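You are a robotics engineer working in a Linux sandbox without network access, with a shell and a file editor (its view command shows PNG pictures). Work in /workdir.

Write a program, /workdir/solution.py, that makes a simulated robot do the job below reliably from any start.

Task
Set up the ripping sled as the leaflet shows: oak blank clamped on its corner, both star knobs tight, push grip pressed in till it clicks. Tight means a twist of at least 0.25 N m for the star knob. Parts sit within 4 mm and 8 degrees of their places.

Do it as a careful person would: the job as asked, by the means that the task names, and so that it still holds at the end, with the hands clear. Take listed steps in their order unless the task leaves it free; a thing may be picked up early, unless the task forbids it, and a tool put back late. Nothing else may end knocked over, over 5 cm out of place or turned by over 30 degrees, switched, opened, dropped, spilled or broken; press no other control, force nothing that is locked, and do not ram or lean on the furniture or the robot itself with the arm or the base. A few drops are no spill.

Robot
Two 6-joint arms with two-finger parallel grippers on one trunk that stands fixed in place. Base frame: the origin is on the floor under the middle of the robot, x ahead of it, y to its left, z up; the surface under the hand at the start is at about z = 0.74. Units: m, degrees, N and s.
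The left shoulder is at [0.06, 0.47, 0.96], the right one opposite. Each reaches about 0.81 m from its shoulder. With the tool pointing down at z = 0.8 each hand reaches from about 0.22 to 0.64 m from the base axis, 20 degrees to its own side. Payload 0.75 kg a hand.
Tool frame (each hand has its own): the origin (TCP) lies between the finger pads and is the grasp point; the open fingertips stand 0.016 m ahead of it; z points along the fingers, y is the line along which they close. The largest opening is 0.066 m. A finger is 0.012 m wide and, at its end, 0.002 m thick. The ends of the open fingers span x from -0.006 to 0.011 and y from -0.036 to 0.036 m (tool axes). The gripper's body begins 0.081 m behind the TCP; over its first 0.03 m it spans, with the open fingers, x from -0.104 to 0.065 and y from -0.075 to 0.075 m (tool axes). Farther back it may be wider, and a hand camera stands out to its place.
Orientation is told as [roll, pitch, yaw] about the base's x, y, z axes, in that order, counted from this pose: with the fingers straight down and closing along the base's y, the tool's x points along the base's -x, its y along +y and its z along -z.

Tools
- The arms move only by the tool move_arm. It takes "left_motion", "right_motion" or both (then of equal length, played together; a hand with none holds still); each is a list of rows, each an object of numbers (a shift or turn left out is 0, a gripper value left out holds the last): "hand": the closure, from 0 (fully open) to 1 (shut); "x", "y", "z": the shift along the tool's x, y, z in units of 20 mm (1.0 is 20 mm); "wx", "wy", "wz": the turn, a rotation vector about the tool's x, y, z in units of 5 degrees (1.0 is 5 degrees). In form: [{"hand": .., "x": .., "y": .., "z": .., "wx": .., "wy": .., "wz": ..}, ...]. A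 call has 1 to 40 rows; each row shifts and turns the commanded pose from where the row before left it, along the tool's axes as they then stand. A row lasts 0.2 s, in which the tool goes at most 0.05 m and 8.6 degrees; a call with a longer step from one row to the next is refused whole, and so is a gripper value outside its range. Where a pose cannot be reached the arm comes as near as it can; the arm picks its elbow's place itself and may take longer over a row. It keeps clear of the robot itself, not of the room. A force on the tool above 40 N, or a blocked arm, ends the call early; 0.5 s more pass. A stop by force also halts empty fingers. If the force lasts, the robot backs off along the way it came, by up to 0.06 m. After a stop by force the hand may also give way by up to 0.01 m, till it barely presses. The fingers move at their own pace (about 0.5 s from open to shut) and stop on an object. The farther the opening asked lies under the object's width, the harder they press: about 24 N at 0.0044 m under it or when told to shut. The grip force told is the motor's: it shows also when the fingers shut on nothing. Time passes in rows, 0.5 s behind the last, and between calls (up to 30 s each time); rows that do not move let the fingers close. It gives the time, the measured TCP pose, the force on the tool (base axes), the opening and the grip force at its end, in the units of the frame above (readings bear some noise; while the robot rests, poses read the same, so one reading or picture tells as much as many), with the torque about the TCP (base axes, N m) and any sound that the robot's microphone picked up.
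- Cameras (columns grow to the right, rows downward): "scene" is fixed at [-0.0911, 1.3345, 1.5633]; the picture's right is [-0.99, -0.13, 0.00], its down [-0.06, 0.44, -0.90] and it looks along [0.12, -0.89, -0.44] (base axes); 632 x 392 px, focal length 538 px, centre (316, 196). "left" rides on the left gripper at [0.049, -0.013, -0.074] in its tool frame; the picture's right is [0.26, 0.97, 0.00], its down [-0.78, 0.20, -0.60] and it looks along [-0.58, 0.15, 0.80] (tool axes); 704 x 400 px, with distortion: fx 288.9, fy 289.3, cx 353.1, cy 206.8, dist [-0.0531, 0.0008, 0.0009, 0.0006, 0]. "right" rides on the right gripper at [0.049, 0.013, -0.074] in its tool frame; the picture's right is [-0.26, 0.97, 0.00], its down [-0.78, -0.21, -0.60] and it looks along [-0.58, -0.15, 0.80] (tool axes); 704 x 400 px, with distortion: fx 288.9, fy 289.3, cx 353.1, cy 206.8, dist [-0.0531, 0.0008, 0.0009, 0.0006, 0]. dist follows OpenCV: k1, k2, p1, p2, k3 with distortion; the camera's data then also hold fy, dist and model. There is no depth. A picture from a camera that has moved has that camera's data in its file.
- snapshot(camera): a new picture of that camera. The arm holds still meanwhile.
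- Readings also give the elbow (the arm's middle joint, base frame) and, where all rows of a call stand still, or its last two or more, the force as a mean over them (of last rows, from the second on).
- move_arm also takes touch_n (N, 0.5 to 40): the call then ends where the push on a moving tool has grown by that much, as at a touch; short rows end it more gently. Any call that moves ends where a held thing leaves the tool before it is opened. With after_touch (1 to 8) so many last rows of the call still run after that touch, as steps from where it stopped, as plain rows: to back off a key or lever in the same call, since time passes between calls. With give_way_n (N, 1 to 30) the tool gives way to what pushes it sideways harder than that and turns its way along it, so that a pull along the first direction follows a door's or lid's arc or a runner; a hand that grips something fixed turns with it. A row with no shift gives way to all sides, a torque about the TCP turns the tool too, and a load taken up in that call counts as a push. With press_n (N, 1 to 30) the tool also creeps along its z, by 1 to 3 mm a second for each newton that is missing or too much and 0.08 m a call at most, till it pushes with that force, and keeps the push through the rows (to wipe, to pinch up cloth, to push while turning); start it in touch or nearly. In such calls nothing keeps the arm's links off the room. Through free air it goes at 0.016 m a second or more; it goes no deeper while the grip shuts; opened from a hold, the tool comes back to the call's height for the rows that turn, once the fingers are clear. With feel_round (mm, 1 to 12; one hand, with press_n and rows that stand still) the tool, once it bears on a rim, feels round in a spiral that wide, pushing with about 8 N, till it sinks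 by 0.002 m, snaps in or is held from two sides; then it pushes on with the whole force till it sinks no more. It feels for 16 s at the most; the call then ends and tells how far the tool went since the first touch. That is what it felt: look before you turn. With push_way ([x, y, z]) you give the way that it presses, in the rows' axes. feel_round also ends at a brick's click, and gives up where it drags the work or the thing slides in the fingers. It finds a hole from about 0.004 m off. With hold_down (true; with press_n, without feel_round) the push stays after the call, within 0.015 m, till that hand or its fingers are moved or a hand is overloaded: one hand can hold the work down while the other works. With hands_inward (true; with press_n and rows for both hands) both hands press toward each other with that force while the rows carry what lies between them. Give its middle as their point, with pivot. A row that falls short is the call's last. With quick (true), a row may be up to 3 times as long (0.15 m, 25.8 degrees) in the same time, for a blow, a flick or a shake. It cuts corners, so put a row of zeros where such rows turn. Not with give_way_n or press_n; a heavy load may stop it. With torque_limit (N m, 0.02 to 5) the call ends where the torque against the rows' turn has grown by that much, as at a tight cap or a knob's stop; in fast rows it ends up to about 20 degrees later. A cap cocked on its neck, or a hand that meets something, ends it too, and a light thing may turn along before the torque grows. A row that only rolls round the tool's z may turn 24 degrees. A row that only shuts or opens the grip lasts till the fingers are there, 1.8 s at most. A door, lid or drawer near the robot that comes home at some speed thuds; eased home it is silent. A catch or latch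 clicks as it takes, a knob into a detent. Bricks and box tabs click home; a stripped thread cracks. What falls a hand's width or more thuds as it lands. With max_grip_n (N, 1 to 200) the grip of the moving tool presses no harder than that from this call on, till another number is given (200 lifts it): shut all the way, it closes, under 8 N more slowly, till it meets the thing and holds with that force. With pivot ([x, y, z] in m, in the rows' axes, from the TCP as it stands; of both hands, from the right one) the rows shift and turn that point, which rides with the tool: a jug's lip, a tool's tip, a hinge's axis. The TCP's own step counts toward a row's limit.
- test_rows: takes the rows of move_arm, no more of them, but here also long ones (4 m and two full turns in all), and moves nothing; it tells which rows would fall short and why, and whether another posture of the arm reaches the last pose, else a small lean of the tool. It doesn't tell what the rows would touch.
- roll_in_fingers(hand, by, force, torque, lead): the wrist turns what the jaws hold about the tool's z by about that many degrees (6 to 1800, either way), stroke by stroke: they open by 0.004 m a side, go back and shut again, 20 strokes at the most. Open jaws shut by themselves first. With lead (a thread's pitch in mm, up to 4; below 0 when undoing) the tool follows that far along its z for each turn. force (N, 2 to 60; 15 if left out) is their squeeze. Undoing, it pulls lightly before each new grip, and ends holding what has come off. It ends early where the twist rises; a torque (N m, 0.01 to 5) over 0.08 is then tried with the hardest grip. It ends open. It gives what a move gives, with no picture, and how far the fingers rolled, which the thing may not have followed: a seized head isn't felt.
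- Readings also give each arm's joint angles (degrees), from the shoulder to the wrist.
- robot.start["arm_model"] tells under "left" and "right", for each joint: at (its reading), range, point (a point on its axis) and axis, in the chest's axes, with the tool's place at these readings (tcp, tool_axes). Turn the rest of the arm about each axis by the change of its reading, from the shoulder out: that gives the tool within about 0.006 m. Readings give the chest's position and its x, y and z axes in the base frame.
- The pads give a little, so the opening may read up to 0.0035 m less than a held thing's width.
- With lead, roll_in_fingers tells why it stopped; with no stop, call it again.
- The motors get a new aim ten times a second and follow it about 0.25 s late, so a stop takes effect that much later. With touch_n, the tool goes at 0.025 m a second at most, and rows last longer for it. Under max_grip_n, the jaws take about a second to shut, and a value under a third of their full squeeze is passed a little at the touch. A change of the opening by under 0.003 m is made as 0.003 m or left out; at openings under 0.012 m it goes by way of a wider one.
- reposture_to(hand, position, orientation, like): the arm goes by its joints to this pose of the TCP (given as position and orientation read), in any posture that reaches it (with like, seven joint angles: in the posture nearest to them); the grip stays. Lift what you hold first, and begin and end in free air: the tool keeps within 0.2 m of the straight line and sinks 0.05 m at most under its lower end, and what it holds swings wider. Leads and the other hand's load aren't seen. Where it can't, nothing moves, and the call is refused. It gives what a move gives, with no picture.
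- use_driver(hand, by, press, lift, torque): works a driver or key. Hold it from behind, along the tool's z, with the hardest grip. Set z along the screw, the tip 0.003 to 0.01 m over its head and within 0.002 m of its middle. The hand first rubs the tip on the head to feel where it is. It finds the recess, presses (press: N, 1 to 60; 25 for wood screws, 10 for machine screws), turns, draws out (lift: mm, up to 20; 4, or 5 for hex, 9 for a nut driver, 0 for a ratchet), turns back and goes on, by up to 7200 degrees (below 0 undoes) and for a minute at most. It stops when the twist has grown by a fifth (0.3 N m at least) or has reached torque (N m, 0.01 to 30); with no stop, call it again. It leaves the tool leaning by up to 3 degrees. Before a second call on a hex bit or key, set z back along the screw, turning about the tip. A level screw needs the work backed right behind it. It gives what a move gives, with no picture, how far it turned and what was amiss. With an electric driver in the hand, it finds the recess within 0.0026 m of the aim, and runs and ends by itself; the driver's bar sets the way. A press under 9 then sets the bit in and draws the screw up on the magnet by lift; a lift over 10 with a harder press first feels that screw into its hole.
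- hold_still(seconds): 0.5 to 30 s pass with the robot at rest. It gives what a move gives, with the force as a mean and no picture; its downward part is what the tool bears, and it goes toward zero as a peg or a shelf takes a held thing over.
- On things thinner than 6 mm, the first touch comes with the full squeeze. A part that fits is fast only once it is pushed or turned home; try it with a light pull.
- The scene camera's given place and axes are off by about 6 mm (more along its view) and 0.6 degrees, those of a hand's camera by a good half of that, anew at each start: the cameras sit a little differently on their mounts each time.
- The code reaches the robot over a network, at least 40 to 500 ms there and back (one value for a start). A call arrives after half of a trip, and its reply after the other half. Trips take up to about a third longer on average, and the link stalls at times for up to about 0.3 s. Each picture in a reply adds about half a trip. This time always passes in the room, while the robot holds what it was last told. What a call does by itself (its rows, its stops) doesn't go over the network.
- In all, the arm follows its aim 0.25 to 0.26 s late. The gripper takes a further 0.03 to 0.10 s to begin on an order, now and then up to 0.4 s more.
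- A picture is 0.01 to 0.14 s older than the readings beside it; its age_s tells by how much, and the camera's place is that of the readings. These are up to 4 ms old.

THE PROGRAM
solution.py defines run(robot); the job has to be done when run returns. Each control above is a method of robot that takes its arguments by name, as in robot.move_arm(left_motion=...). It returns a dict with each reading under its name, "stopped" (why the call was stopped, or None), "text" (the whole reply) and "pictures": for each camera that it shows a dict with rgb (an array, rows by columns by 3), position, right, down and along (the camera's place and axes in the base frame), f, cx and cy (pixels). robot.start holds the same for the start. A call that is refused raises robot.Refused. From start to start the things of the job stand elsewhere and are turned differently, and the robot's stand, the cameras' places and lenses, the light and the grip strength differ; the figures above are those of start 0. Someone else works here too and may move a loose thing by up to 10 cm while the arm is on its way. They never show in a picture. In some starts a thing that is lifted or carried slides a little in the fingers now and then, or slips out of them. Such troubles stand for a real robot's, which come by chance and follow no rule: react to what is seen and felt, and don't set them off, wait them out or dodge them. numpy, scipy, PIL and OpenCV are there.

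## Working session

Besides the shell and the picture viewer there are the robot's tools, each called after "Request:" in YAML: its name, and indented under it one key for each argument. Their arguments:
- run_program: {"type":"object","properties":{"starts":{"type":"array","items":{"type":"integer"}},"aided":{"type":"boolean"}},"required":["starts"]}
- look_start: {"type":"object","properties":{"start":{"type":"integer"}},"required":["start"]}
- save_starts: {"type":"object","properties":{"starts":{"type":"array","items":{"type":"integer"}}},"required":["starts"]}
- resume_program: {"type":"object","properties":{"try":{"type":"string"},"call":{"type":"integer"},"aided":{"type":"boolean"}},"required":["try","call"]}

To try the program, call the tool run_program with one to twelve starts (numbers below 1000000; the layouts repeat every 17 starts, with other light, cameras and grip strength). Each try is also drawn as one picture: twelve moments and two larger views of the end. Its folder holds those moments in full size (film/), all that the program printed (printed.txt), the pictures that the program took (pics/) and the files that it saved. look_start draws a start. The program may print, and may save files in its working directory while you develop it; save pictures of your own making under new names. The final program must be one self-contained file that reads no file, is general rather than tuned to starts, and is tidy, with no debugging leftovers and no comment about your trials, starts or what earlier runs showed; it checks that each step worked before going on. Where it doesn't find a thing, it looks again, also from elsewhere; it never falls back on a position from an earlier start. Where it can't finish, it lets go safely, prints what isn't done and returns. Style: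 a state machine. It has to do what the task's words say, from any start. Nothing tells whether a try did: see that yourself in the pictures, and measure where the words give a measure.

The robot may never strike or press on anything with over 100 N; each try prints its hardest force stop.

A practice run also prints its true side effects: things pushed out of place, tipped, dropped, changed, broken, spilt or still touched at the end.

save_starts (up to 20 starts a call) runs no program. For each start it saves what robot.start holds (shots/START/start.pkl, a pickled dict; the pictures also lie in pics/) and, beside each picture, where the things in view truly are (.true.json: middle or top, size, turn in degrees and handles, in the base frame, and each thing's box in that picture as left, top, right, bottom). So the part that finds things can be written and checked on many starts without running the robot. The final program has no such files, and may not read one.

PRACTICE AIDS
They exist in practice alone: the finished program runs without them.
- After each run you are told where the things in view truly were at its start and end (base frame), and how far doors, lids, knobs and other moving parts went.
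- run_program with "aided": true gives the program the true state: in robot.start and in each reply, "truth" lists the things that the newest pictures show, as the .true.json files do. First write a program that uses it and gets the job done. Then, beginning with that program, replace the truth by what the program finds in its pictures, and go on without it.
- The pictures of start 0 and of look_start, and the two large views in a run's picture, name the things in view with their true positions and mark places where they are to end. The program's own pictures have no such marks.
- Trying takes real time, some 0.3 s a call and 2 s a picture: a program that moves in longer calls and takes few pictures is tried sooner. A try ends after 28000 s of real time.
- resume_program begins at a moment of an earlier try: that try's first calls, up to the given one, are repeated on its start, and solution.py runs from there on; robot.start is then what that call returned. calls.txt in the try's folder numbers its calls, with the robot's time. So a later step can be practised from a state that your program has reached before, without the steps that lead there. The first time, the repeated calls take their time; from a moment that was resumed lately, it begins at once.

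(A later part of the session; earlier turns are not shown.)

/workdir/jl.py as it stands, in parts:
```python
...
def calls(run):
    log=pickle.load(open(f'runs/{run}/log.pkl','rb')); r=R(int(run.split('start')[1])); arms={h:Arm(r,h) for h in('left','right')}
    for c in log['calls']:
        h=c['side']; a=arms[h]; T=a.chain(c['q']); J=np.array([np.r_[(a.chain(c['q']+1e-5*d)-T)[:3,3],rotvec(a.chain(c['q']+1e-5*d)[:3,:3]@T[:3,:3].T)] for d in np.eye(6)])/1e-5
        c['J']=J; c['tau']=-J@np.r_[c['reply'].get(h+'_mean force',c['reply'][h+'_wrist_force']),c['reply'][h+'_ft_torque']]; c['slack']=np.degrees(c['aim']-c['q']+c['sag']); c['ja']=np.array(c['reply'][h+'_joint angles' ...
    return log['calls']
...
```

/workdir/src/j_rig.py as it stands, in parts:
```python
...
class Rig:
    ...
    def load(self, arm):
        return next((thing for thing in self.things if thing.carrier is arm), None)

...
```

View /workdir/start0/pics/000_scene.png

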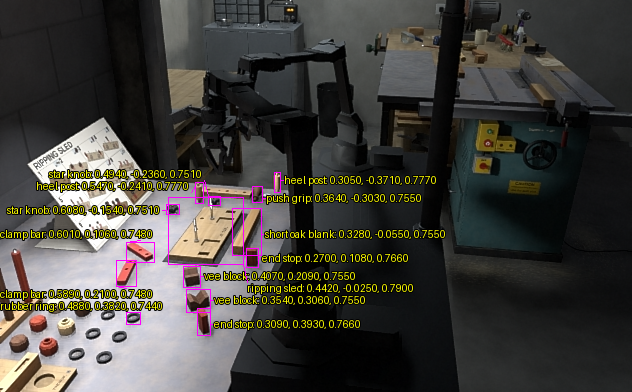

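```bash
cd /workdir && cat > t6.py <<'E'
from jl import *
run=sys.argv[1]
log=pickle.load(open(f'runs/{run}/log.pkl','rb')); M=log['marks']; print(M)
C=calls(run)
q0=[c for c in C if c['n']==M['ramp']][0]
for c in C:
    if int(sys.argv[2])<=c['n']<=int(sys.argv[3]):
        print(c['n'],'a',np.degrees(c['aim']-q0['aim']),'q',np.degrees(c['q']-q0['q']),'s',c['slack'],'F',c['reply']['left_wrist_force'])
E
./py t6.py 015_start0 0 76
```

```text
{'ramp': 3, 'still': 71, 'dither': 75, 'down': 103, 'press': 106, 'poke': 111}
1 a [ 26.45 -26.27   3.52  -0.09  23.66  49.30] q [ 26.33 -25.76   3.23  -0.03  23.55  49.21] s [-0.02 -0.03  0.07 -0.02 -0.33  0.08] F [-0.6, 0.8, 0.0]
2 a [ 0.00  0.00  0.00  0.00  0.00  0.00] q [ 0.00 -0.30  0.45 -0.10 -0.35  0.54] s [-0.15  0.78 -0.66  0.14 -0.08 -0.54] F [-3.9, 1.8, -0.5]
3 a [ 0.00  0.00  0.00  0.00  0.00  0.00] q [ 0.00  0.00  0.00  0.00  0.00  0.00] s [-0.14  0.48 -0.22  0.04 -0.43 -0.00] F [-4.4, 2.0, 0.8]
4 a [ 0.06  0.14  0.08  0.08  0.08  0.08] q [-0.01  0.09 -0.13 -0.00 -0.26 -0.01] s [-0.07  0.53 -0.01  0.12 -0.09  0.09] F [-1.2, 0.4, 0.2]
5 a [ 0.12  0.28  0.16  0.16  0.16  0.16] q [-0.04  0.16 -0.01  0.11 -0.25  0.12] s [ 0.02  0.60 -0.04  0.09 -0.02  0.03] F [-1.4, 1.0, -0.8]
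6 a [ 0.18  0.42  0.24  0.24  0.24  0.24] q [-0.00  0.25 -0.06  0.11 -0.19  0.17] s [ 0.04  0.65  0.08  0.17  0.00  0.07] F [-0.8, -0.5, 1.1]
7 a [ 0.24  0.56  0.32  0.32  0.32  0.32] q [-0.00  0.28  0.25  0.11 -0.53  0.16] s [ 0.10  0.76 -0.14  0.25  0.42  0.16] F [1.0, 0.4, 1.2]
8 a [ 0.30  0.70  0.40  0.40  0.40  0.40] q [ 0.00  0.54  0.23  0.43 -0.07  0.16] s [ 0.15  0.64 -0.04  0.01  0.03  0.23] F [1.1, -0.3, 1.0]
9 a [ 0.36  0.84  0.48  0.48  0.48  0.48] q [ 0.00  0.54  0.27  0.54 -0.11  0.13] s [ 0.21  0.78 -0.00 -0.02  0.15  0.35] F [0.2, -0.7, 0.8]
10 a [ 0.42  0.98  0.56  0.56  0.56  0.56] q [ 0.12  0.88  0.39  0.55  0.42  0.25] s [ 0.15  0.56 -0.05  0.05 -0.31  0.31] F [-2.3, 1.6, 0.6]
11 a [ 0.48  1.12  0.64  0.64  0.64  0.64] q [ 0.24  1.02  0.35  0.55  0.12  0.36] s [ 0.10  0.57  0.07  0.13  0.07  0.28] F [0.3, 0.8, 0.7]
12 a [ 0.54  1.26  0.72  0.72  0.72  0.72] q [ 0.23  1.08  0.36  0.66  0.06  0.32] s [ 0.17  0.65  0.15  0.10  0.22  0.40] F [0.6, -0.8, 0.8]
13 a [ 0.60  1.40  0.80  0.80  0.80  0.80] q [ 0.35  1.30  0.36  0.89  0.53  0.58] s [ 0.10  0.56  0.22 -0.05 -0.18  0.22] F [-0.8, 0.3, 0.3]
14 a [ 0.66  1.54  0.88  0.88  0.88  0.88] q [ 0.42  1.36  0.40  0.89  0.52  0.55] s [ 0.09  0.64  0.26  0.03 -0.09  0.33] F [-0.2, 0.3, 2.7]
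15 a [ 0.72  1.68  0.96  0.96  0.96  0.96] q [ 0.46  1.83  0.59  0.91  0.96  0.59] s [ 0.11  0.30  0.15  0.08 -0.46  0.37] F [-3.4, 1.8, 0.1]
16 a [ 0.78  1.82  1.04  1.04  1.04  1.04] q [ 0.48  1.86  0.61  0.91  0.72  0.60] s [ 0.16  0.42  0.21  0.17 -0.14  0.44] F [0.1, -0.1, 0.6]
17 a [ 0.84  1.96  1.12  1.12  1.12  1.12] q [ 0.48  1.87  0.62  1.02  0.59  0.67] s [ 0.21  0.54  0.29  0.14  0.07  0.45] F [0.2, -0.2, 1.4]
18 a [ 0.90  2.10  1.20  1.20  1.20  1.20] q [ 0.56  1.99  0.93  1.37  0.65  0.84] s [ 0.20  0.56  0.05 -0.13  0.09  0.36] F [-0.3, 0.4, 1.2]
19 a [ 0.96  2.24  1.28  1.28  1.28  1.28] q [ 0.63  2.34  0.93  1.30  0.80  1.13] s [ 0.19  0.35  0.13  0.02  0.01  0.15] F [-1.7, 1.1, 0.7]
20 a [ 0.90  2.10  1.20  1.20  1.20  1.20] q [ 0.66  2.38  0.97  1.29  0.73  1.06] s [ 0.10  0.17  0.01 -0.05  0.01  0.14] F [-0.9, 0.8, 0.6]
21 a [ 0.84  1.96  1.12  1.12  1.12  1.12] q [ 0.67  2.41  0.92  1.29  0.84  1.07] s [ 0.03 -0.00 -0.01 -0.14 -0.19  0.05] F [0.3, 0.8, 0.1]
22 a [ 0.78  1.82  1.04  1.04  1.04  1.04] q [ 0.67  2.40  0.91  1.29  0.86  1.07] s [-0.03 -0.14 -0.09 -0.22 -0.29 -0.03] F [-0.5, 0.4, -0.4]
23 a [ 0.72  1.68  0.96  0.96  0.96  0.96] q [ 0.67  2.38  0.94  1.18  0.45  1.10] s [-0.10 -0.25 -0.20 -0.18  0.05 -0.15] F [-1.2, 0.3, -0.5]
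24 a [ 0.66  1.54  0.88  0.88  0.88  0.88] q [ 0.67  2.39  0.88  1.07  0.50  1.13] s [-0.15 -0.41 -0.21 -0.16 -0.09 -0.26] F [1.3, -0.4, -0.6]
25 a [ 0.60  1.40  0.80  0.80  0.80  0.80] q [ 0.67  2.40  0.82  1.08  0.65  1.13] s [-0.21 -0.56 -0.24 -0.24 -0.31 -0.33] F [-2.2, 1.0, -0.8]
26 a [ 0.54  1.26  0.72  0.72  0.72  0.72] q [ 0.66  2.32  0.85  0.73  0.42  0.93] s [-0.26 -0.61 -0.35  0.03 -0.16 -0.21] F [0.4, -1.0, -2.4]
27 a [ 0.48  1.12  0.64  0.64  0.64  0.64] q [ 0.66  2.23  0.68  0.82  0.18  0.90] s [-0.33 -0.65 -0.26 -0.15  0.00 -0.26] F [3.1, -1.4, -1.1]
28 a [ 0.42  0.98  0.56  0.56  0.56  0.56] q [ 0.61  2.17  0.77  0.82  0.25  0.85] s [-0.33 -0.73 -0.43 -0.23 -0.15 -0.29] F [0.1, 0.6, -2.9]
29 a [ 0.36  0.84  0.48  0.48  0.48  0.48] q [ 0.49  1.96  0.82  0.81  0.10  0.83] s [-0.27 -0.67 -0.56 -0.30 -0.08 -0.35] F [-0.2, -0.5, -1.3]
30 a [ 0.30  0.70  0.40  0.40  0.40  0.40] q [ 0.33  2.02  0.35  0.80  0.32  0.68] s [-0.18 -0.86 -0.16 -0.36 -0.38 -0.29] F [2.4, -0.7, -1.1]
31 a [ 0.24  0.56  0.32  0.32  0.32  0.32] q [ 0.29  1.98  0.36  0.47  0.15  0.54] s [-0.20 -0.96 -0.26 -0.11 -0.29 -0.23] F [2.0, -0.8, -0.8]
32 a [ 0.18  0.42  0.24  0.24  0.24  0.24] q [ 0.29  1.91  0.28  0.46 -0.10  0.54] s [-0.25 -1.03 -0.26 -0.19 -0.11 -0.30] F [1.7, -0.5, -0.8]
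33 a [ 0.12  0.28  0.16  0.16  0.16  0.16] q [ 0.16  1.77  0.26  0.46  0.06  0.41] s [-0.18 -1.03 -0.32 -0.26 -0.35 -0.26] F [-0.4, 0.1, -1.4]
34 a [ 0.06  0.14  0.08  0.08  0.08  0.08] q [ 0.17  1.45  0.19  0.23 -0.35  0.49] s [-0.26 -0.84 -0.33 -0.12 -0.01 -0.42] F [2.2, -1.3, -1.4]
35 a [ 0.00  0.00  0.00  0.00  0.00  0.00] q [ 0.08  1.32  0.18  0.23 -0.30  0.40] s [-0.22 -0.85 -0.39 -0.19 -0.14 -0.40] F [1.5, -0.8, -1.7]
36 a [-0.06 -0.14 -0.08 -0.08 -0.08 -0.08] q [ 0.07  1.25  0.06  0.23 -0.21  0.40] s [-0.27 -0.92 -0.35 -0.27 -0.31 -0.48] F [0.1, -0.4, -1.6]
37 a [-0.12 -0.28 -0.16 -0.16 -0.16 -0.16] q [ 0.03  0.92 -0.03 -0.00 -0.79 -0.07] s [-0.30 -0.72 -0.34 -0.12  0.20 -0.10] F [2.8, -2.3, -0.5]
38 a [-0.18 -0.42 -0.24 -0.24 -0.24 -0.24] q [-0.01  0.77  0.07 -0.00 -0.54 -0.11] s [-0.32 -0.71 -0.53 -0.20 -0.13 -0.14] F [1.3, -0.6, -2.0]
39 a [-0.24 -0.56 -0.32 -0.32 -0.32 -0.32] q [-0.22  0.71 -0.12 -0.00 -0.39 -0.31] s [-0.17 -0.79 -0.42 -0.28 -0.36 -0.01] F [0.7, -0.9, -2.2]
40 a [-0.30 -0.70 -0.40 -0.40 -0.40 -0.40] q [-0.27  0.55 -0.23 -0.11 -0.92 -0.43] s [-0.18 -0.76 -0.39 -0.26  0.10  0.03] F [1.2, -0.8, -1.5]
41 a [-0.36 -0.84 -0.48 -0.48 -0.48 -0.48] q [-0.26  0.46 -0.29 -0.42 -0.87 -0.42] s [-0.25 -0.81 -0.41 -0.02 -0.03 -0.06] F [1.3, -0.8, -2.1]
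42 a [-0.42 -0.98 -0.56 -0.56 -0.56 -0.56] q [-0.37  0.24 -0.24 -0.42 -1.00 -0.53] s [-0.19 -0.73 -0.53 -0.10  0.02 -0.03] F [1.2, -0.6, -0.6]
43 a [-0.48 -1.12 -0.64 -0.64 -0.64 -0.64] q [-0.44  0.10 -0.32 -0.42 -1.08 -0.60] s [-0.18 -0.73 -0.53 -0.19  0.02 -0.04] F [2.3, -1.2, -1.4]
44 a [-0.54 -1.26 -0.72 -0.72 -0.72 -0.72] q [-0.65 -0.01 -0.40 -0.41 -1.09 -0.82] s [-0.03 -0.76 -0.54 -0.27 -0.04  0.09] F [1.5, -1.7, -1.8]
45 a [-0.60 -1.40 -0.80 -0.80 -0.80 -0.80] q [-0.64 -0.35 -0.59 -0.51 -1.46 -0.77] s [-0.10 -0.55 -0.43 -0.26  0.25 -0.03] F [3.8, -0.6, 0.0]
46 a [-0.54 -1.26 -0.72 -0.72 -0.72 -0.72] q [-0.66 -0.42 -0.63 -0.51 -1.06 -0.79] s [-0.02 -0.34 -0.31 -0.17 -0.07  0.07] F [-0.3, 0.3, 0.3]
47 a [-0.48 -1.12 -0.64 -0.64 -0.64 -0.64] q [-0.67 -0.48 -0.56 -0.51 -1.17 -0.80] s [ 0.04 -0.14 -0.29 -0.10  0.11  0.15] F [1.7, -0.3, -0.1]
48 a [-0.42 -0.98 -0.56 -0.56 -0.56 -0.56] q [-0.65 -0.43 -0.66 -0.51 -1.22 -0.78] s [ 0.08 -0.05 -0.12 -0.02  0.25  0.21] F [3.2, -1.3, -0.6]
49 a [-0.36 -0.84 -0.48 -0.48 -0.48 -0.48] q [-0.62 -0.44 -0.64 -0.51 -0.83 -0.75] s [ 0.12  0.09 -0.06  0.07 -0.06  0.27] F [1.0, -0.5, -0.2]
50 a [-0.30 -0.70 -0.40 -0.40 -0.40 -0.40] q [-0.62 -0.44 -0.61 -0.53 -0.65 -0.25] s [ 0.17  0.24 -0.00  0.16 -0.17 -0.16] F [-1.1, 1.3, -0.4]
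51 a [-0.24 -0.56 -0.32 -0.32 -0.32 -0.32] q [-0.52 -0.43 -0.54 -0.53 -0.82 -0.14] s [ 0.13  0.37  0.01  0.25  0.09 -0.18] F [-2.0, 0.7, 0.8]
52 a [-0.18 -0.42 -0.24 -0.24 -0.24 -0.24] q [-0.50 -0.45 -0.60 -0.42 -0.55 -0.16] s [ 0.17  0.53  0.14  0.22 -0.10 -0.08] F [0.5, 0.1, 0.1]
53 a [-0.12 -0.28 -0.16 -0.16 -0.16 -0.16] q [-0.49 -0.42 -0.46 -0.32 -0.63 -0.19] s [ 0.23  0.63  0.08  0.19  0.05  0.02] F [1.5, 0.7, 1.3]
54 a [-0.06 -0.14 -0.08 -0.08 -0.08 -0.08] q [-0.46 -0.38 -0.44 -0.21 -0.58 -0.19] s [ 0.26  0.74  0.14  0.17  0.08  0.11] F [1.6, -0.7, 1.7]
55 a [ 0.00  0.00  0.00 -0.00  0.00  0.00] q [-0.44 -0.14 -0.32  0.10 -0.43 -0.18] s [ 0.30  0.63  0.11 -0.07  0.01  0.17] F [0.8, -1.3, 1.0]
56 a [ 0.06  0.14  0.08  0.08  0.08  0.08] q [-0.38 -0.12  0.08  0.10 -0.76 -0.12] s [ 0.30  0.75 -0.22  0.01  0.42  0.19] F [-1.0, 1.2, 0.6]
57 a [ 0.12  0.28  0.16  0.16  0.16  0.16] q [-0.26  0.14  0.02  0.11 -0.27  0.01] s [ 0.23  0.62 -0.08  0.09 -0.00  0.15] F [-1.4, 1.6, 0.2]
58 a [ 0.18  0.42  0.24  0.24  0.24  0.24] q [-0.22  0.31  0.10  0.11 -0.31  0.04] s [ 0.26  0.59 -0.08  0.17  0.12  0.19] F [-1.2, -0.3, 0.4]
59 a [ 0.24  0.56  0.32  0.32  0.32  0.32] q [-0.10  0.43 -0.02  0.21 -0.21  0.13] s [ 0.20  0.61  0.13  0.14  0.10  0.19] F [0.7, -0.2, 0.8]
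60 a [ 0.30  0.70  0.40  0.40  0.40  0.40] q [-0.09  0.68  0.19  0.53 -0.17  0.04] s [ 0.24  0.50 -0.01 -0.10  0.14  0.35] F [-0.5, 0.7, 0.5]
61 a [ 0.36  0.84  0.48  0.48  0.48  0.48] q [-0.00  0.76  0.15  0.64 -0.02  0.09] s [ 0.22  0.55  0.11 -0.13  0.06  0.38] F [-1.4, 0.3, 1.1]
62 a [ 0.42  0.98  0.56  0.56  0.56  0.56] q [-0.00  0.75  0.32  0.64 -0.27  0.09] s [ 0.28  0.71  0.02 -0.05  0.39  0.47] F [0.9, -0.6, 1.6]
63 a [ 0.48  1.12  0.64  0.64  0.64  0.64] q [ 0.13  1.12  0.27  0.66  0.40  0.22] s [ 0.21  0.47  0.15  0.02 -0.21  0.42] F [-2.4, 1.1, 1.3]
64 a [ 0.54  1.26  0.72  0.72  0.72  0.72] q [ 0.25  1.12  0.33  0.66  0.24  0.35] s [ 0.14  0.61  0.17  0.10  0.03  0.37] F [-0.4, -0.1, 0.2]
65 a [ 0.60  1.40  0.80  0.80  0.80  0.80] q [ 0.44  1.18  0.44  0.67  0.08  0.53] s [ 0.01  0.69  0.14  0.17  0.28  0.27] F [-0.2, 0.3, 0.5]
66 a [ 0.66  1.54  0.88  0.88  0.88  0.88] q [ 0.43  1.56  0.45  0.81  0.68  0.88] s [ 0.08  0.44  0.21  0.11 -0.25 -0.00] F [-0.9, 0.0, 0.0]
67 a [ 0.72  1.68  0.96  0.96  0.96  0.96] q [ 0.51  1.58  0.50  0.91  0.50  0.82] s [ 0.07  0.55  0.24  0.08  0.01  0.13] F [-0.6, 0.6, 0.4]
68 a [ 0.78  1.82  1.04  1.04  1.04  1.04] q [ 0.53  1.65  0.58  0.91  0.36  0.85] s [ 0.10  0.63  0.24  0.16  0.23  0.19] F [0.4, -0.3, 0.9]
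69 a [ 0.84  1.96  1.12  1.12  1.12  1.12] q [ 0.62  1.92  0.78  1.04  0.59  0.89] s [ 0.08  0.50  0.13  0.12  0.07  0.22] F [-0.3, 0.4, 0.9]
70 a [ 0.90  2.10  1.20  1.20  1.20  1.20] q [ 0.62  2.02  0.77  1.04  0.50  0.89] s [ 0.14  0.54  0.22  0.20  0.24  0.30] F [0.1, -1.2, 0.8]
71 a [ 0.96  2.24  1.28  1.28  1.28  1.28] q [ 0.64  2.20  0.75  1.37  0.73  0.92] s [ 0.18  0.49  0.32 -0.06  0.09  0.36] F [1.1, -0.7, 1.0]
72 a [ 0.96  2.24  1.28  1.28  1.28  1.28] q [ 0.65  2.18  0.83  1.38  0.66  0.93] s [ 0.17  0.50  0.23 -0.06  0.16  0.35] F [-0.1, 0.4, 1.3]
73 a [ 0.96  2.24  1.28  1.28  1.28  1.28] q [ 0.66  2.17  0.90  1.38  0.60  0.93] s [ 0.16  0.52  0.16 -0.06  0.21  0.34] F [-0.5, -0.1, 1.5]
74 a [ 0.96  2.24  1.28  1.28  1.28  1.28] q [ 0.68  2.23  0.86  1.38  0.68  0.95] s [ 0.14  0.46  0.20 -0.06  0.13  0.32] F [0.4, -0.4, 1.1]
75 a [ 0.96  2.24  1.28  1.28  1.28  1.28] q [ 0.69  2.21  0.94  1.38  0.63  0.96] s [ 0.13  0.48  0.13 -0.06  0.19  0.32] F [-0.5, 0.3, 0.7]
76 a [ 0.90  2.10  1.20  1.20  1.20  1.20] q [ 0.94  2.90  1.15  1.33  0.51  1.33] s [-0.19 -0.36 -0.17 -0.10  0.22 -0.13] F [1.2, -0.9, -1.2]
```

```bash
cd /workdir && ./py t6.py 015_start0 75 140; cat > t7.py <<'E'
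from jl import *
run=sys.argv[1]
C=calls(run)
for c in C:
    if int(sys.argv[2])<=c['n']<=int(sys.argv[3]):
        r=c['reply']; print(c['n'],r['clock'],r['left_position'],r['left_orientation'],r['left_joint angles'],r.get('left_mean force'))
E
./py t7.py 015_start0 68 82
```

```text
{'ramp': 3, 'still': 71, 'dither': 75, 'down': 103, 'press': 106, 'poke': 111}
75 a [ 0.96  2.24  1.28  1.28  1.28  1.28] q [ 0.69  2.21  0.94  1.38  0.63  0.96] s [ 0.13  0.48  0.13 -0.06  0.19  0.32] F [-0.5, 0.3, 0.7]
76 a [ 0.90  2.10  1.20  1.20  1.20  1.20] q [ 0.94  2.90  1.15  1.33  0.51  1.33] s [-0.19 -0.36 -0.17 -0.10  0.22 -0.13] F [1.2, -0.9, -1.2]
77 a [ 0.84  1.96  1.12  1.12  1.12  1.12] q [ 0.75  2.48  1.20  1.19  0.79  0.99] s [-0.06 -0.08 -0.30 -0.03 -0.14  0.13] F [-1.2, 1.5, -0.1]
78 a [ 0.78  1.82  1.04  1.04  1.04  1.04] q [ 0.58  2.70  0.83  1.06  0.45  0.95] s [ 0.06 -0.43 -0.01  0.01  0.12  0.09] F [2.2, -0.7, -0.3]
79 a [ 0.72  1.68  0.96  0.96  0.96  0.96] q [ 0.72  2.37  1.10  0.97  0.42  1.11] s [-0.14 -0.24 -0.35  0.03  0.08 -0.16] F [0.2, 0.5, -0.6]
80 a [ 0.66  1.54  0.88  0.88  0.88  0.88] q [ 0.71  2.45  0.74  0.84  0.50  0.95] s [-0.20 -0.46 -0.07  0.08 -0.08 -0.07] F [-1.8, 0.4, -1.4]
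81 a [ 0.60  1.40  0.80  0.80  0.80  0.80] q [ 0.56  2.34  0.54  0.72  0.41  0.83] s [-0.10 -0.48  0.05  0.12 -0.07 -0.04] F [0.9, -0.9, -0.5]
82 a [ 0.54  1.26  0.72  0.72  0.72  0.72] q [ 0.48  2.02  0.45  0.70  0.51  0.67] s [-0.09 -0.31  0.05  0.06 -0.25  0.05] F [0.3, -0.2, -0.4]
83 a [ 0.48  1.12  0.64  0.64  0.64  0.64] q [ 0.51  1.77  0.67  0.81  0.05  0.86] s [-0.18 -0.19 -0.24 -0.13  0.14 -0.22] F [1.7, -0.9, -1.5]
84 a [ 0.42  0.98  0.56  0.56  0.56  0.56] q [ 0.51  1.54  0.57  0.47  0.19  0.57] s [-0.24 -0.10 -0.22  0.13 -0.08 -0.01] F [0.1, -0.4, 0.4]
85 a [ 0.36  0.84  0.48  0.48  0.48  0.48] q [ 0.42  1.62  0.39  0.36  0.29  0.51] s [-0.21 -0.32 -0.12  0.16 -0.26 -0.03] F [-0.3, 0.3, -0.3]
86 a [ 0.30  0.70  0.40  0.40  0.40  0.40] q [ 0.33  1.60  0.08  0.56  0.21  0.55] s [-0.17 -0.43  0.10 -0.13 -0.26 -0.15] F [1.9, -0.8, 0.5]
87 a [ 0.24  0.56  0.32  0.32  0.32  0.32] q [ 0.37  1.29  0.09  0.35  0.11  0.66] s [-0.27 -0.26  0.01  0.01 -0.24 -0.34] F [0.2, -0.1, -0.3]
88 a [ 0.18  0.42  0.24  0.24  0.24  0.24] q [ 0.17  1.31 -0.19  0.33  0.27  0.26] s [-0.13 -0.42  0.21 -0.06 -0.48 -0.03] F [0.0, 0.3, -0.1]
89 a [ 0.12  0.28  0.16  0.16  0.16  0.16] q [ 0.19  1.00 -0.01  0.12 -0.29  0.36] s [-0.22 -0.24 -0.05  0.08  0.01 -0.20] F [0.4, -1.3, -0.8]
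90 a [ 0.18  0.42  0.24  0.24  0.24  0.24] q [ 0.18  0.99  0.35  0.22 -0.05  0.21] s [-0.14 -0.10 -0.33  0.05 -0.16  0.03] F [0.6, -0.1, -0.9]
91 a [ 0.24  0.56  0.32  0.32  0.32  0.32] q [ 0.31  1.34  0.25  0.35  0.10  0.50] s [-0.21 -0.32 -0.15  0.01 -0.23 -0.18] F [-0.2, 0.2, -0.2]
92 a [ 0.30  0.70  0.40  0.40  0.40  0.40] q [ 0.23  1.29  0.32  0.45  0.18  0.49] s [-0.07 -0.13 -0.13 -0.02 -0.23 -0.09] F [0.5, -0.7, -1.3]
93 a [ 0.36  0.84  0.48  0.48  0.48  0.48] q [ 0.54  1.59  0.36  0.47  0.15  0.79] s [-0.32 -0.28 -0.09  0.04 -0.12 -0.31] F [0.7, -0.7, -0.7]
94 a [ 0.42  0.98  0.56  0.56  0.56  0.56] q [ 0.49  1.83  0.12  0.48  0.24  0.84] s [-0.22 -0.39  0.22  0.12 -0.13 -0.28] F [2.2, -0.4, -0.8]
95 a [ 0.48  1.12  0.64  0.64  0.64  0.64] q [ 0.48  1.64  0.37  0.59  0.38  0.79] s [-0.14 -0.06  0.06  0.09 -0.19 -0.16] F [1.1, 0.0, 0.0]
96 a [ 0.54  1.26  0.72  0.72  0.72  0.72] q [ 0.55  2.07  0.79  0.71  0.43  0.73] s [-0.15 -0.36 -0.29  0.05 -0.16 -0.01] F [-1.8, -0.2, -0.5]
97 a [ 0.60  1.40  0.80  0.80  0.80  0.80] q [ 0.80  2.51  0.30  0.73  0.57  0.97] s [-0.34 -0.66  0.28  0.11 -0.23 -0.17] F [0.3, 0.0, -0.1]
98 a [ 0.66  1.54  0.88  0.88  0.88  0.88] q [ 0.81  2.46  0.46  0.85  0.56  1.15] s [-0.30 -0.47  0.20  0.07 -0.14 -0.27] F [-0.3, -0.6, -1.3]
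99 a [ 0.72  1.68  0.96  0.96  0.96  0.96] q [ 0.67  2.37  1.06  1.07  0.46  1.04] s [-0.10 -0.24 -0.31 -0.07  0.04 -0.08] F [0.0, -0.4, -1.3]
100 a [ 0.78  1.82  1.04  1.04  1.04  1.04] q [ 0.98  2.76  0.48  1.19  0.83  1.21] s [-0.35 -0.50  0.34 -0.12 -0.25 -0.18] F [2.2, -0.2, -0.4]
101 a [ 0.84  1.96  1.12  1.12  1.12  1.12] q [ 0.76  2.80  0.50  1.09  0.87  1.22] s [-0.06 -0.39  0.40  0.07 -0.22 -0.11] F [2.8, -1.1, -0.1]
102 a [ 0.90  2.10  1.20  1.20  1.20  1.20] q [ 1.00  2.70  1.22  1.13  1.05  1.35] s [-0.24 -0.16 -0.24  0.11 -0.32 -0.16] F [-1.6, 0.5, -0.1]
103 a [ 0.96  2.24  1.28  1.28  1.28  1.28] q [ 1.07  2.85  1.19  1.27  1.11  1.58] s [-0.25 -0.18 -0.13  0.05 -0.31 -0.30] F [-0.8, 0.8, -0.2]
104 a [ -0.05  11.41   7.07  -0.28 -17.71  -0.06] q [  0.30  11.30   6.28  -0.25 -17.68   0.44] s [-0.49  0.59  0.58  0.00 -0.46 -0.51] F [0.4, -0.8, 1.3]
105 a [  0.37  13.81   7.22  -0.29 -19.07   0.18] q [  0.23  13.20   6.61  -0.25 -19.40   0.18] s [ 0.00  1.09  0.40  0.00 -0.11  0.00] F [-1.0, 0.3, -0.2]
106 a [  0.37  12.72   6.82  -0.29 -18.97   0.18] q [  0.22  13.18   6.65  -0.25 -19.42   0.17] s [ 0.01  0.02 -0.04  0.00  0.02  0.01] F [0.2, 0.7, 0.3]
107 a [  0.37  14.23   7.51  -0.28 -18.99   0.18] q [  0.25  13.26   6.59  -0.38 -19.45   0.18] s [-0.03  1.44  0.70  0.14  0.03 -0.01] F [0.2, -0.5, 11.8]
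108 a [  0.37  14.64   7.74  -0.26 -19.00   0.18] q [  0.22  13.26   6.66  -0.38 -19.63   0.16] s [ 0.00  1.86  0.86  0.15  0.19  0.02] F [1.0, -0.2, 16.7]
109 a [  0.37  15.05   7.97  -0.25 -19.02   0.18] q [  0.18  13.25   6.69  -0.25 -19.64   0.04] s [ 0.04  2.28  1.06  0.04  0.19  0.14] F [1.5, -0.6, 17.1]
110 a [  0.37  15.47   8.21  -0.24 -19.04   0.18] q [  0.23  13.31   6.58  -0.38 -19.50   0.16] s [ 0.00  2.63  1.41  0.18  0.03  0.02] F [1.2, 0.3, 18.8]
111 a [  0.37  15.88   8.44  -0.23 -19.05   0.18] q [  0.22  13.30   6.66  -0.38 -19.66   0.16] s [ 0.00  3.06  1.56  0.19  0.17  0.02] F [4.7, -1.7, 24.7]
112 a [  1.12  15.88   8.44  -0.23 -19.05   0.18] q [  0.19  13.31   6.65  -0.25 -19.66   0.05] s [ 0.79  3.05  1.57  0.06  0.17  0.13] F [5.4, 0.0, 26.0]
113 a [  1.87  15.88   8.44  -0.23 -19.05   0.18] q [  0.38  13.31   6.65  -0.76 -19.66   0.45] s [ 1.34  3.05  1.57  0.57  0.17 -0.27] F [6.0, 1.7, 25.5]
114 a [ -0.38  15.88   8.44  -0.23 -19.05   0.18] q [  0.25  13.29   6.67  -0.51 -19.67   0.36] s [-0.78  3.06  1.55  0.32  0.18 -0.18] F [1.8, -1.9, 24.2]
115 a [ -1.13  15.88   8.44  -0.23 -19.05   0.18] q [  0.00  13.22   6.79   0.13 -19.82   0.22] s [-1.28  3.13  1.43 -0.32  0.33 -0.04] F [0.2, -3.0, 24.5]
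116 a [  0.37  15.88   8.44  -0.23 -19.05   0.18] q [  0.18  13.30   6.66  -0.25 -19.66   0.23] s [ 0.05  3.06  1.56  0.06  0.17 -0.05] F [3.2, -1.1, 25.7]
117 a [  0.37  15.88   8.79  -0.23 -19.05   0.18] q [  0.22  13.26   6.74  -0.38 -19.80   0.35] s [ 0.01  3.10  1.83  0.19  0.31 -0.17] F [3.4, -2.2, 27.4]
118 a [  0.37  15.88   9.14  -0.23 -19.05   0.18] q [  0.22  13.19   6.88  -0.38 -19.97   0.36] s [ 0.01  3.16  2.05  0.19  0.48 -0.18] F [6.4, -3.3, 27.3]
119 a [  0.37  15.88   8.09  -0.23 -19.05   0.18] q [  0.23  13.27   6.69  -0.38 -19.66   0.26] s [ 0.00  3.08  1.18  0.19  0.18 -0.08] F [0.3, -0.6, 22.4]
120 a [  0.37  15.88   7.74  -0.23 -19.05   0.18] q [  0.22  13.39   6.45  -0.37 -19.34   0.35] s [ 0.01  2.96  1.08  0.19 -0.15 -0.17] F [-1.5, 0.9, 22.9]
121 a [  0.37  15.88   8.44  -0.23 -19.05   0.18] q [  0.22  13.19   6.88  -0.38 -19.97   0.26] s [ 0.00  3.16  1.35  0.19  0.48 -0.08] F [4.9, -1.0, 25.6]
122 a [  0.37  15.88   8.44   0.77 -19.05   0.18] q [ -0.06  13.18   6.88   0.39 -19.96   0.00] s [ 0.28  3.18  1.35  0.42  0.48  0.18] F [4.5, -0.4, 25.6]
123 a [  0.37  15.88   8.44   1.77 -19.05   0.18] q [ -0.33  13.17   6.88   1.16 -19.96   0.05] s [ 0.55  3.19  1.34  0.65  0.48  0.13] F [4.7, 1.3, 24.4]
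124 a [  0.37  15.88   8.44  -1.23 -19.05   0.18] q [  0.50  13.22   6.82  -1.15 -19.84   0.31] s [-0.27  3.13  1.40 -0.04  0.36 -0.13] F [2.8, -2.1, 24.2]
125 a [  0.37  15.88   8.44  -2.23 -19.05   0.18] q [  0.77  13.20   6.89  -1.92 -19.89   0.36] s [-0.54  3.16  1.34 -0.27  0.40 -0.18] F [1.7, -2.2, 22.7]
126 a [  0.37  15.88   8.44  -0.23 -19.05   0.18] q [  0.41  13.22   6.82  -0.89 -19.84   0.26] s [-0.18  3.13  1.41  0.71  0.35 -0.09] F [2.0, -0.1, 25.0]
127 a [  0.37  15.88   8.44  -0.23 -18.30   0.18] q [  0.28  13.37   6.49  -0.50 -19.36   0.29] s [-0.06  2.98  1.73  0.31  0.62 -0.11] F [5.1, -1.8, 20.1]
128 a [  0.37  15.88   8.44  -0.23 -17.55   0.18] q [  0.23  13.38   6.48  -0.38 -19.36   0.16] s [ 0.00  2.97  1.75  0.19  1.37  0.02] F [10.4, -5.8, 20.5]
129 a [  0.37  15.88   8.44  -0.23 -19.80   0.18] q [  0.12  13.33   6.62  -0.13 -19.65  -0.10] s [ 0.11  3.02  1.61 -0.06 -0.59  0.28] F [0.4, 0.3, 29.5]
130 a [  0.37  15.88   8.44  -0.23 -20.55   0.18] q [  0.16  13.11   7.08  -0.26 -20.29   0.02] s [ 0.06  3.25  1.15  0.07 -0.70  0.15] F [-3.3, 0.9, 32.5]
131 a [  0.37  15.88   8.44  -0.23 -19.05   0.18] q [  0.22  13.10   7.06  -0.38 -20.15   0.16] s [ 0.01  3.26  1.17  0.19  0.66  0.02] F [0.8, -0.1, 23.4]
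132 a [  0.37  15.88   8.44  -0.23 -19.05   1.18] q [  0.27  13.16   6.93  -0.50 -19.98   0.88] s [-0.04  3.20  1.29  0.31  0.50  0.30] F [1.8, -0.9, 22.7]
133 a [  0.37  15.88   8.44  -0.23 -19.05   2.18] q [  0.26  13.18   6.90  -0.50 -19.97   1.37] s [-0.04  3.17  1.33  0.31  0.49  0.81] F [1.9, -1.1, 25.5]
134 a [  0.37  15.88   8.44  -0.23 -19.05  -0.82] q [  0.22  13.16   6.92  -0.39 -19.99  -0.64] s [ 0.01  3.20  1.30  0.20  0.50 -0.18] F [3.7, -1.3, 24.9]
135 a [  0.37  15.88   8.44  -0.23 -19.05  -1.82] q [  0.22  13.18   6.90  -0.40 -19.99  -1.43] s [ 0.01  3.17  1.32  0.21  0.50 -0.39] F [3.6, -0.5, 25.0]
136 a [  0.37  15.88   8.44  -0.23 -19.05   0.18] q [  0.22  13.15   6.95  -0.39 -20.00  -0.34] s [ 0.00  3.21  1.27  0.20  0.51  0.52] F [1.5, -0.8, 23.5]
137 a [  0.37  12.72   6.82  -0.29 -18.97   0.18] q [  0.25  13.08   6.90  -0.38 -19.48  -0.02] s [-0.02  0.12 -0.29  0.13  0.07  0.20] F [-0.6, -0.8, 0.4]
138 a [ 0.07 -1.76  0.00  0.19  0.57  0.47] q [ 0.19 -0.67  0.82  0.00 -0.06  0.29] s [-0.26 -0.61 -1.04  0.22  0.19  0.18] F [-0.2, 0.0, -2.3]
68 77.7 [0.4912, 0.2762, 0.881] [-0.8, 3.0, -22.5] [23.8, 30.4, 0.0, 80.7, 0.9, 71.8, 1.0] None
69 78.8 [0.4887, 0.2761, 0.8779] [-0.9, 3.7, -22.5] [23.9, 30.8, 0.0, 80.8, 1.0, 72.2, 1.1] None
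70 79.9 [0.4889, 0.276, 0.8771] [-0.9, 3.7, -22.5] [23.9, 30.8, 0.0, 80.9, 1.0, 72.0, 1.1] None
71 81.0 [0.4875, 0.2752, 0.8758] [-1.2, 4.1, -22.4] [23.9, 30.9, 0.0, 81.0, 1.4, 72.2, 1.1] None
72 82.1 [0.4873, 0.2752, 0.8755] [-1.2, 4.1, -22.4] [24.0, 30.9, 0.0, 81.0, 1.4, 72.2, 1.1] [0.7, -0.26, 1.1]
73 83.2 [0.4871, 0.2752, 0.8753] [-1.2, 4.1, -22.4] [24.0, 31.0, 0.0, 81.0, 1.4, 72.2, 1.1] [0.3, -0.1, 1.24]
74 84.3 [0.4869, 0.2751, 0.875] [-1.2, 4.2, -22.4] [24.0, 31.0, 0.0, 81.0, 1.4, 72.2, 1.1] [0.5, 0.14, 0.86]
75 85.4 [0.4867, 0.2751, 0.8748] [-1.2, 4.2, -22.4] [24.0, 31.0, 0.0, 81.1, 1.4, 72.2, 1.1] [0.26, -0.3, 1.14]
76 88.1 [0.4842, 0.2741, 0.8681] [-1.1, 5.0, -22.3] [24.2, 31.7, 0.0, 81.2, 1.4, 72.1, 1.4] None
77 90.8 [0.4845, 0.2762, 0.8714] [-1.0, 4.9, -22.5] [24.1, 31.3, 0.0, 81.3, 1.2, 72.4, 1.2] None
78 93.5 [0.4879, 0.2767, 0.8712] [-0.9, 4.4, -22.4] [23.9, 31.5, 0.0, 81.0, 1.0, 72.0, 1.1] None
79 96.2 [0.4868, 0.2763, 0.8727] [-0.8, 4.3, -22.4] [24.0, 31.2, 0.0, 81.2, 1.0, 72.0, 1.2] None
80 98.9 [0.4884, 0.2761, 0.8737] [-0.7, 4.1, -22.6] [24.0, 31.2, 0.0, 80.8, 0.8, 72.1, 1.1] None
81 101.6 [0.4905, 0.277, 0.8755] [-0.6, 3.7, -22.6] [23.8, 31.1, 0.0, 80.7, 0.7, 71.9, 0.9] None
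82 104.3 [0.4913, 0.2774, 0.8785] [-0.6, 3.4, -22.7] [23.8, 30.8, 0.0, 80.6, 0.7, 72.1, 0.8] None
```

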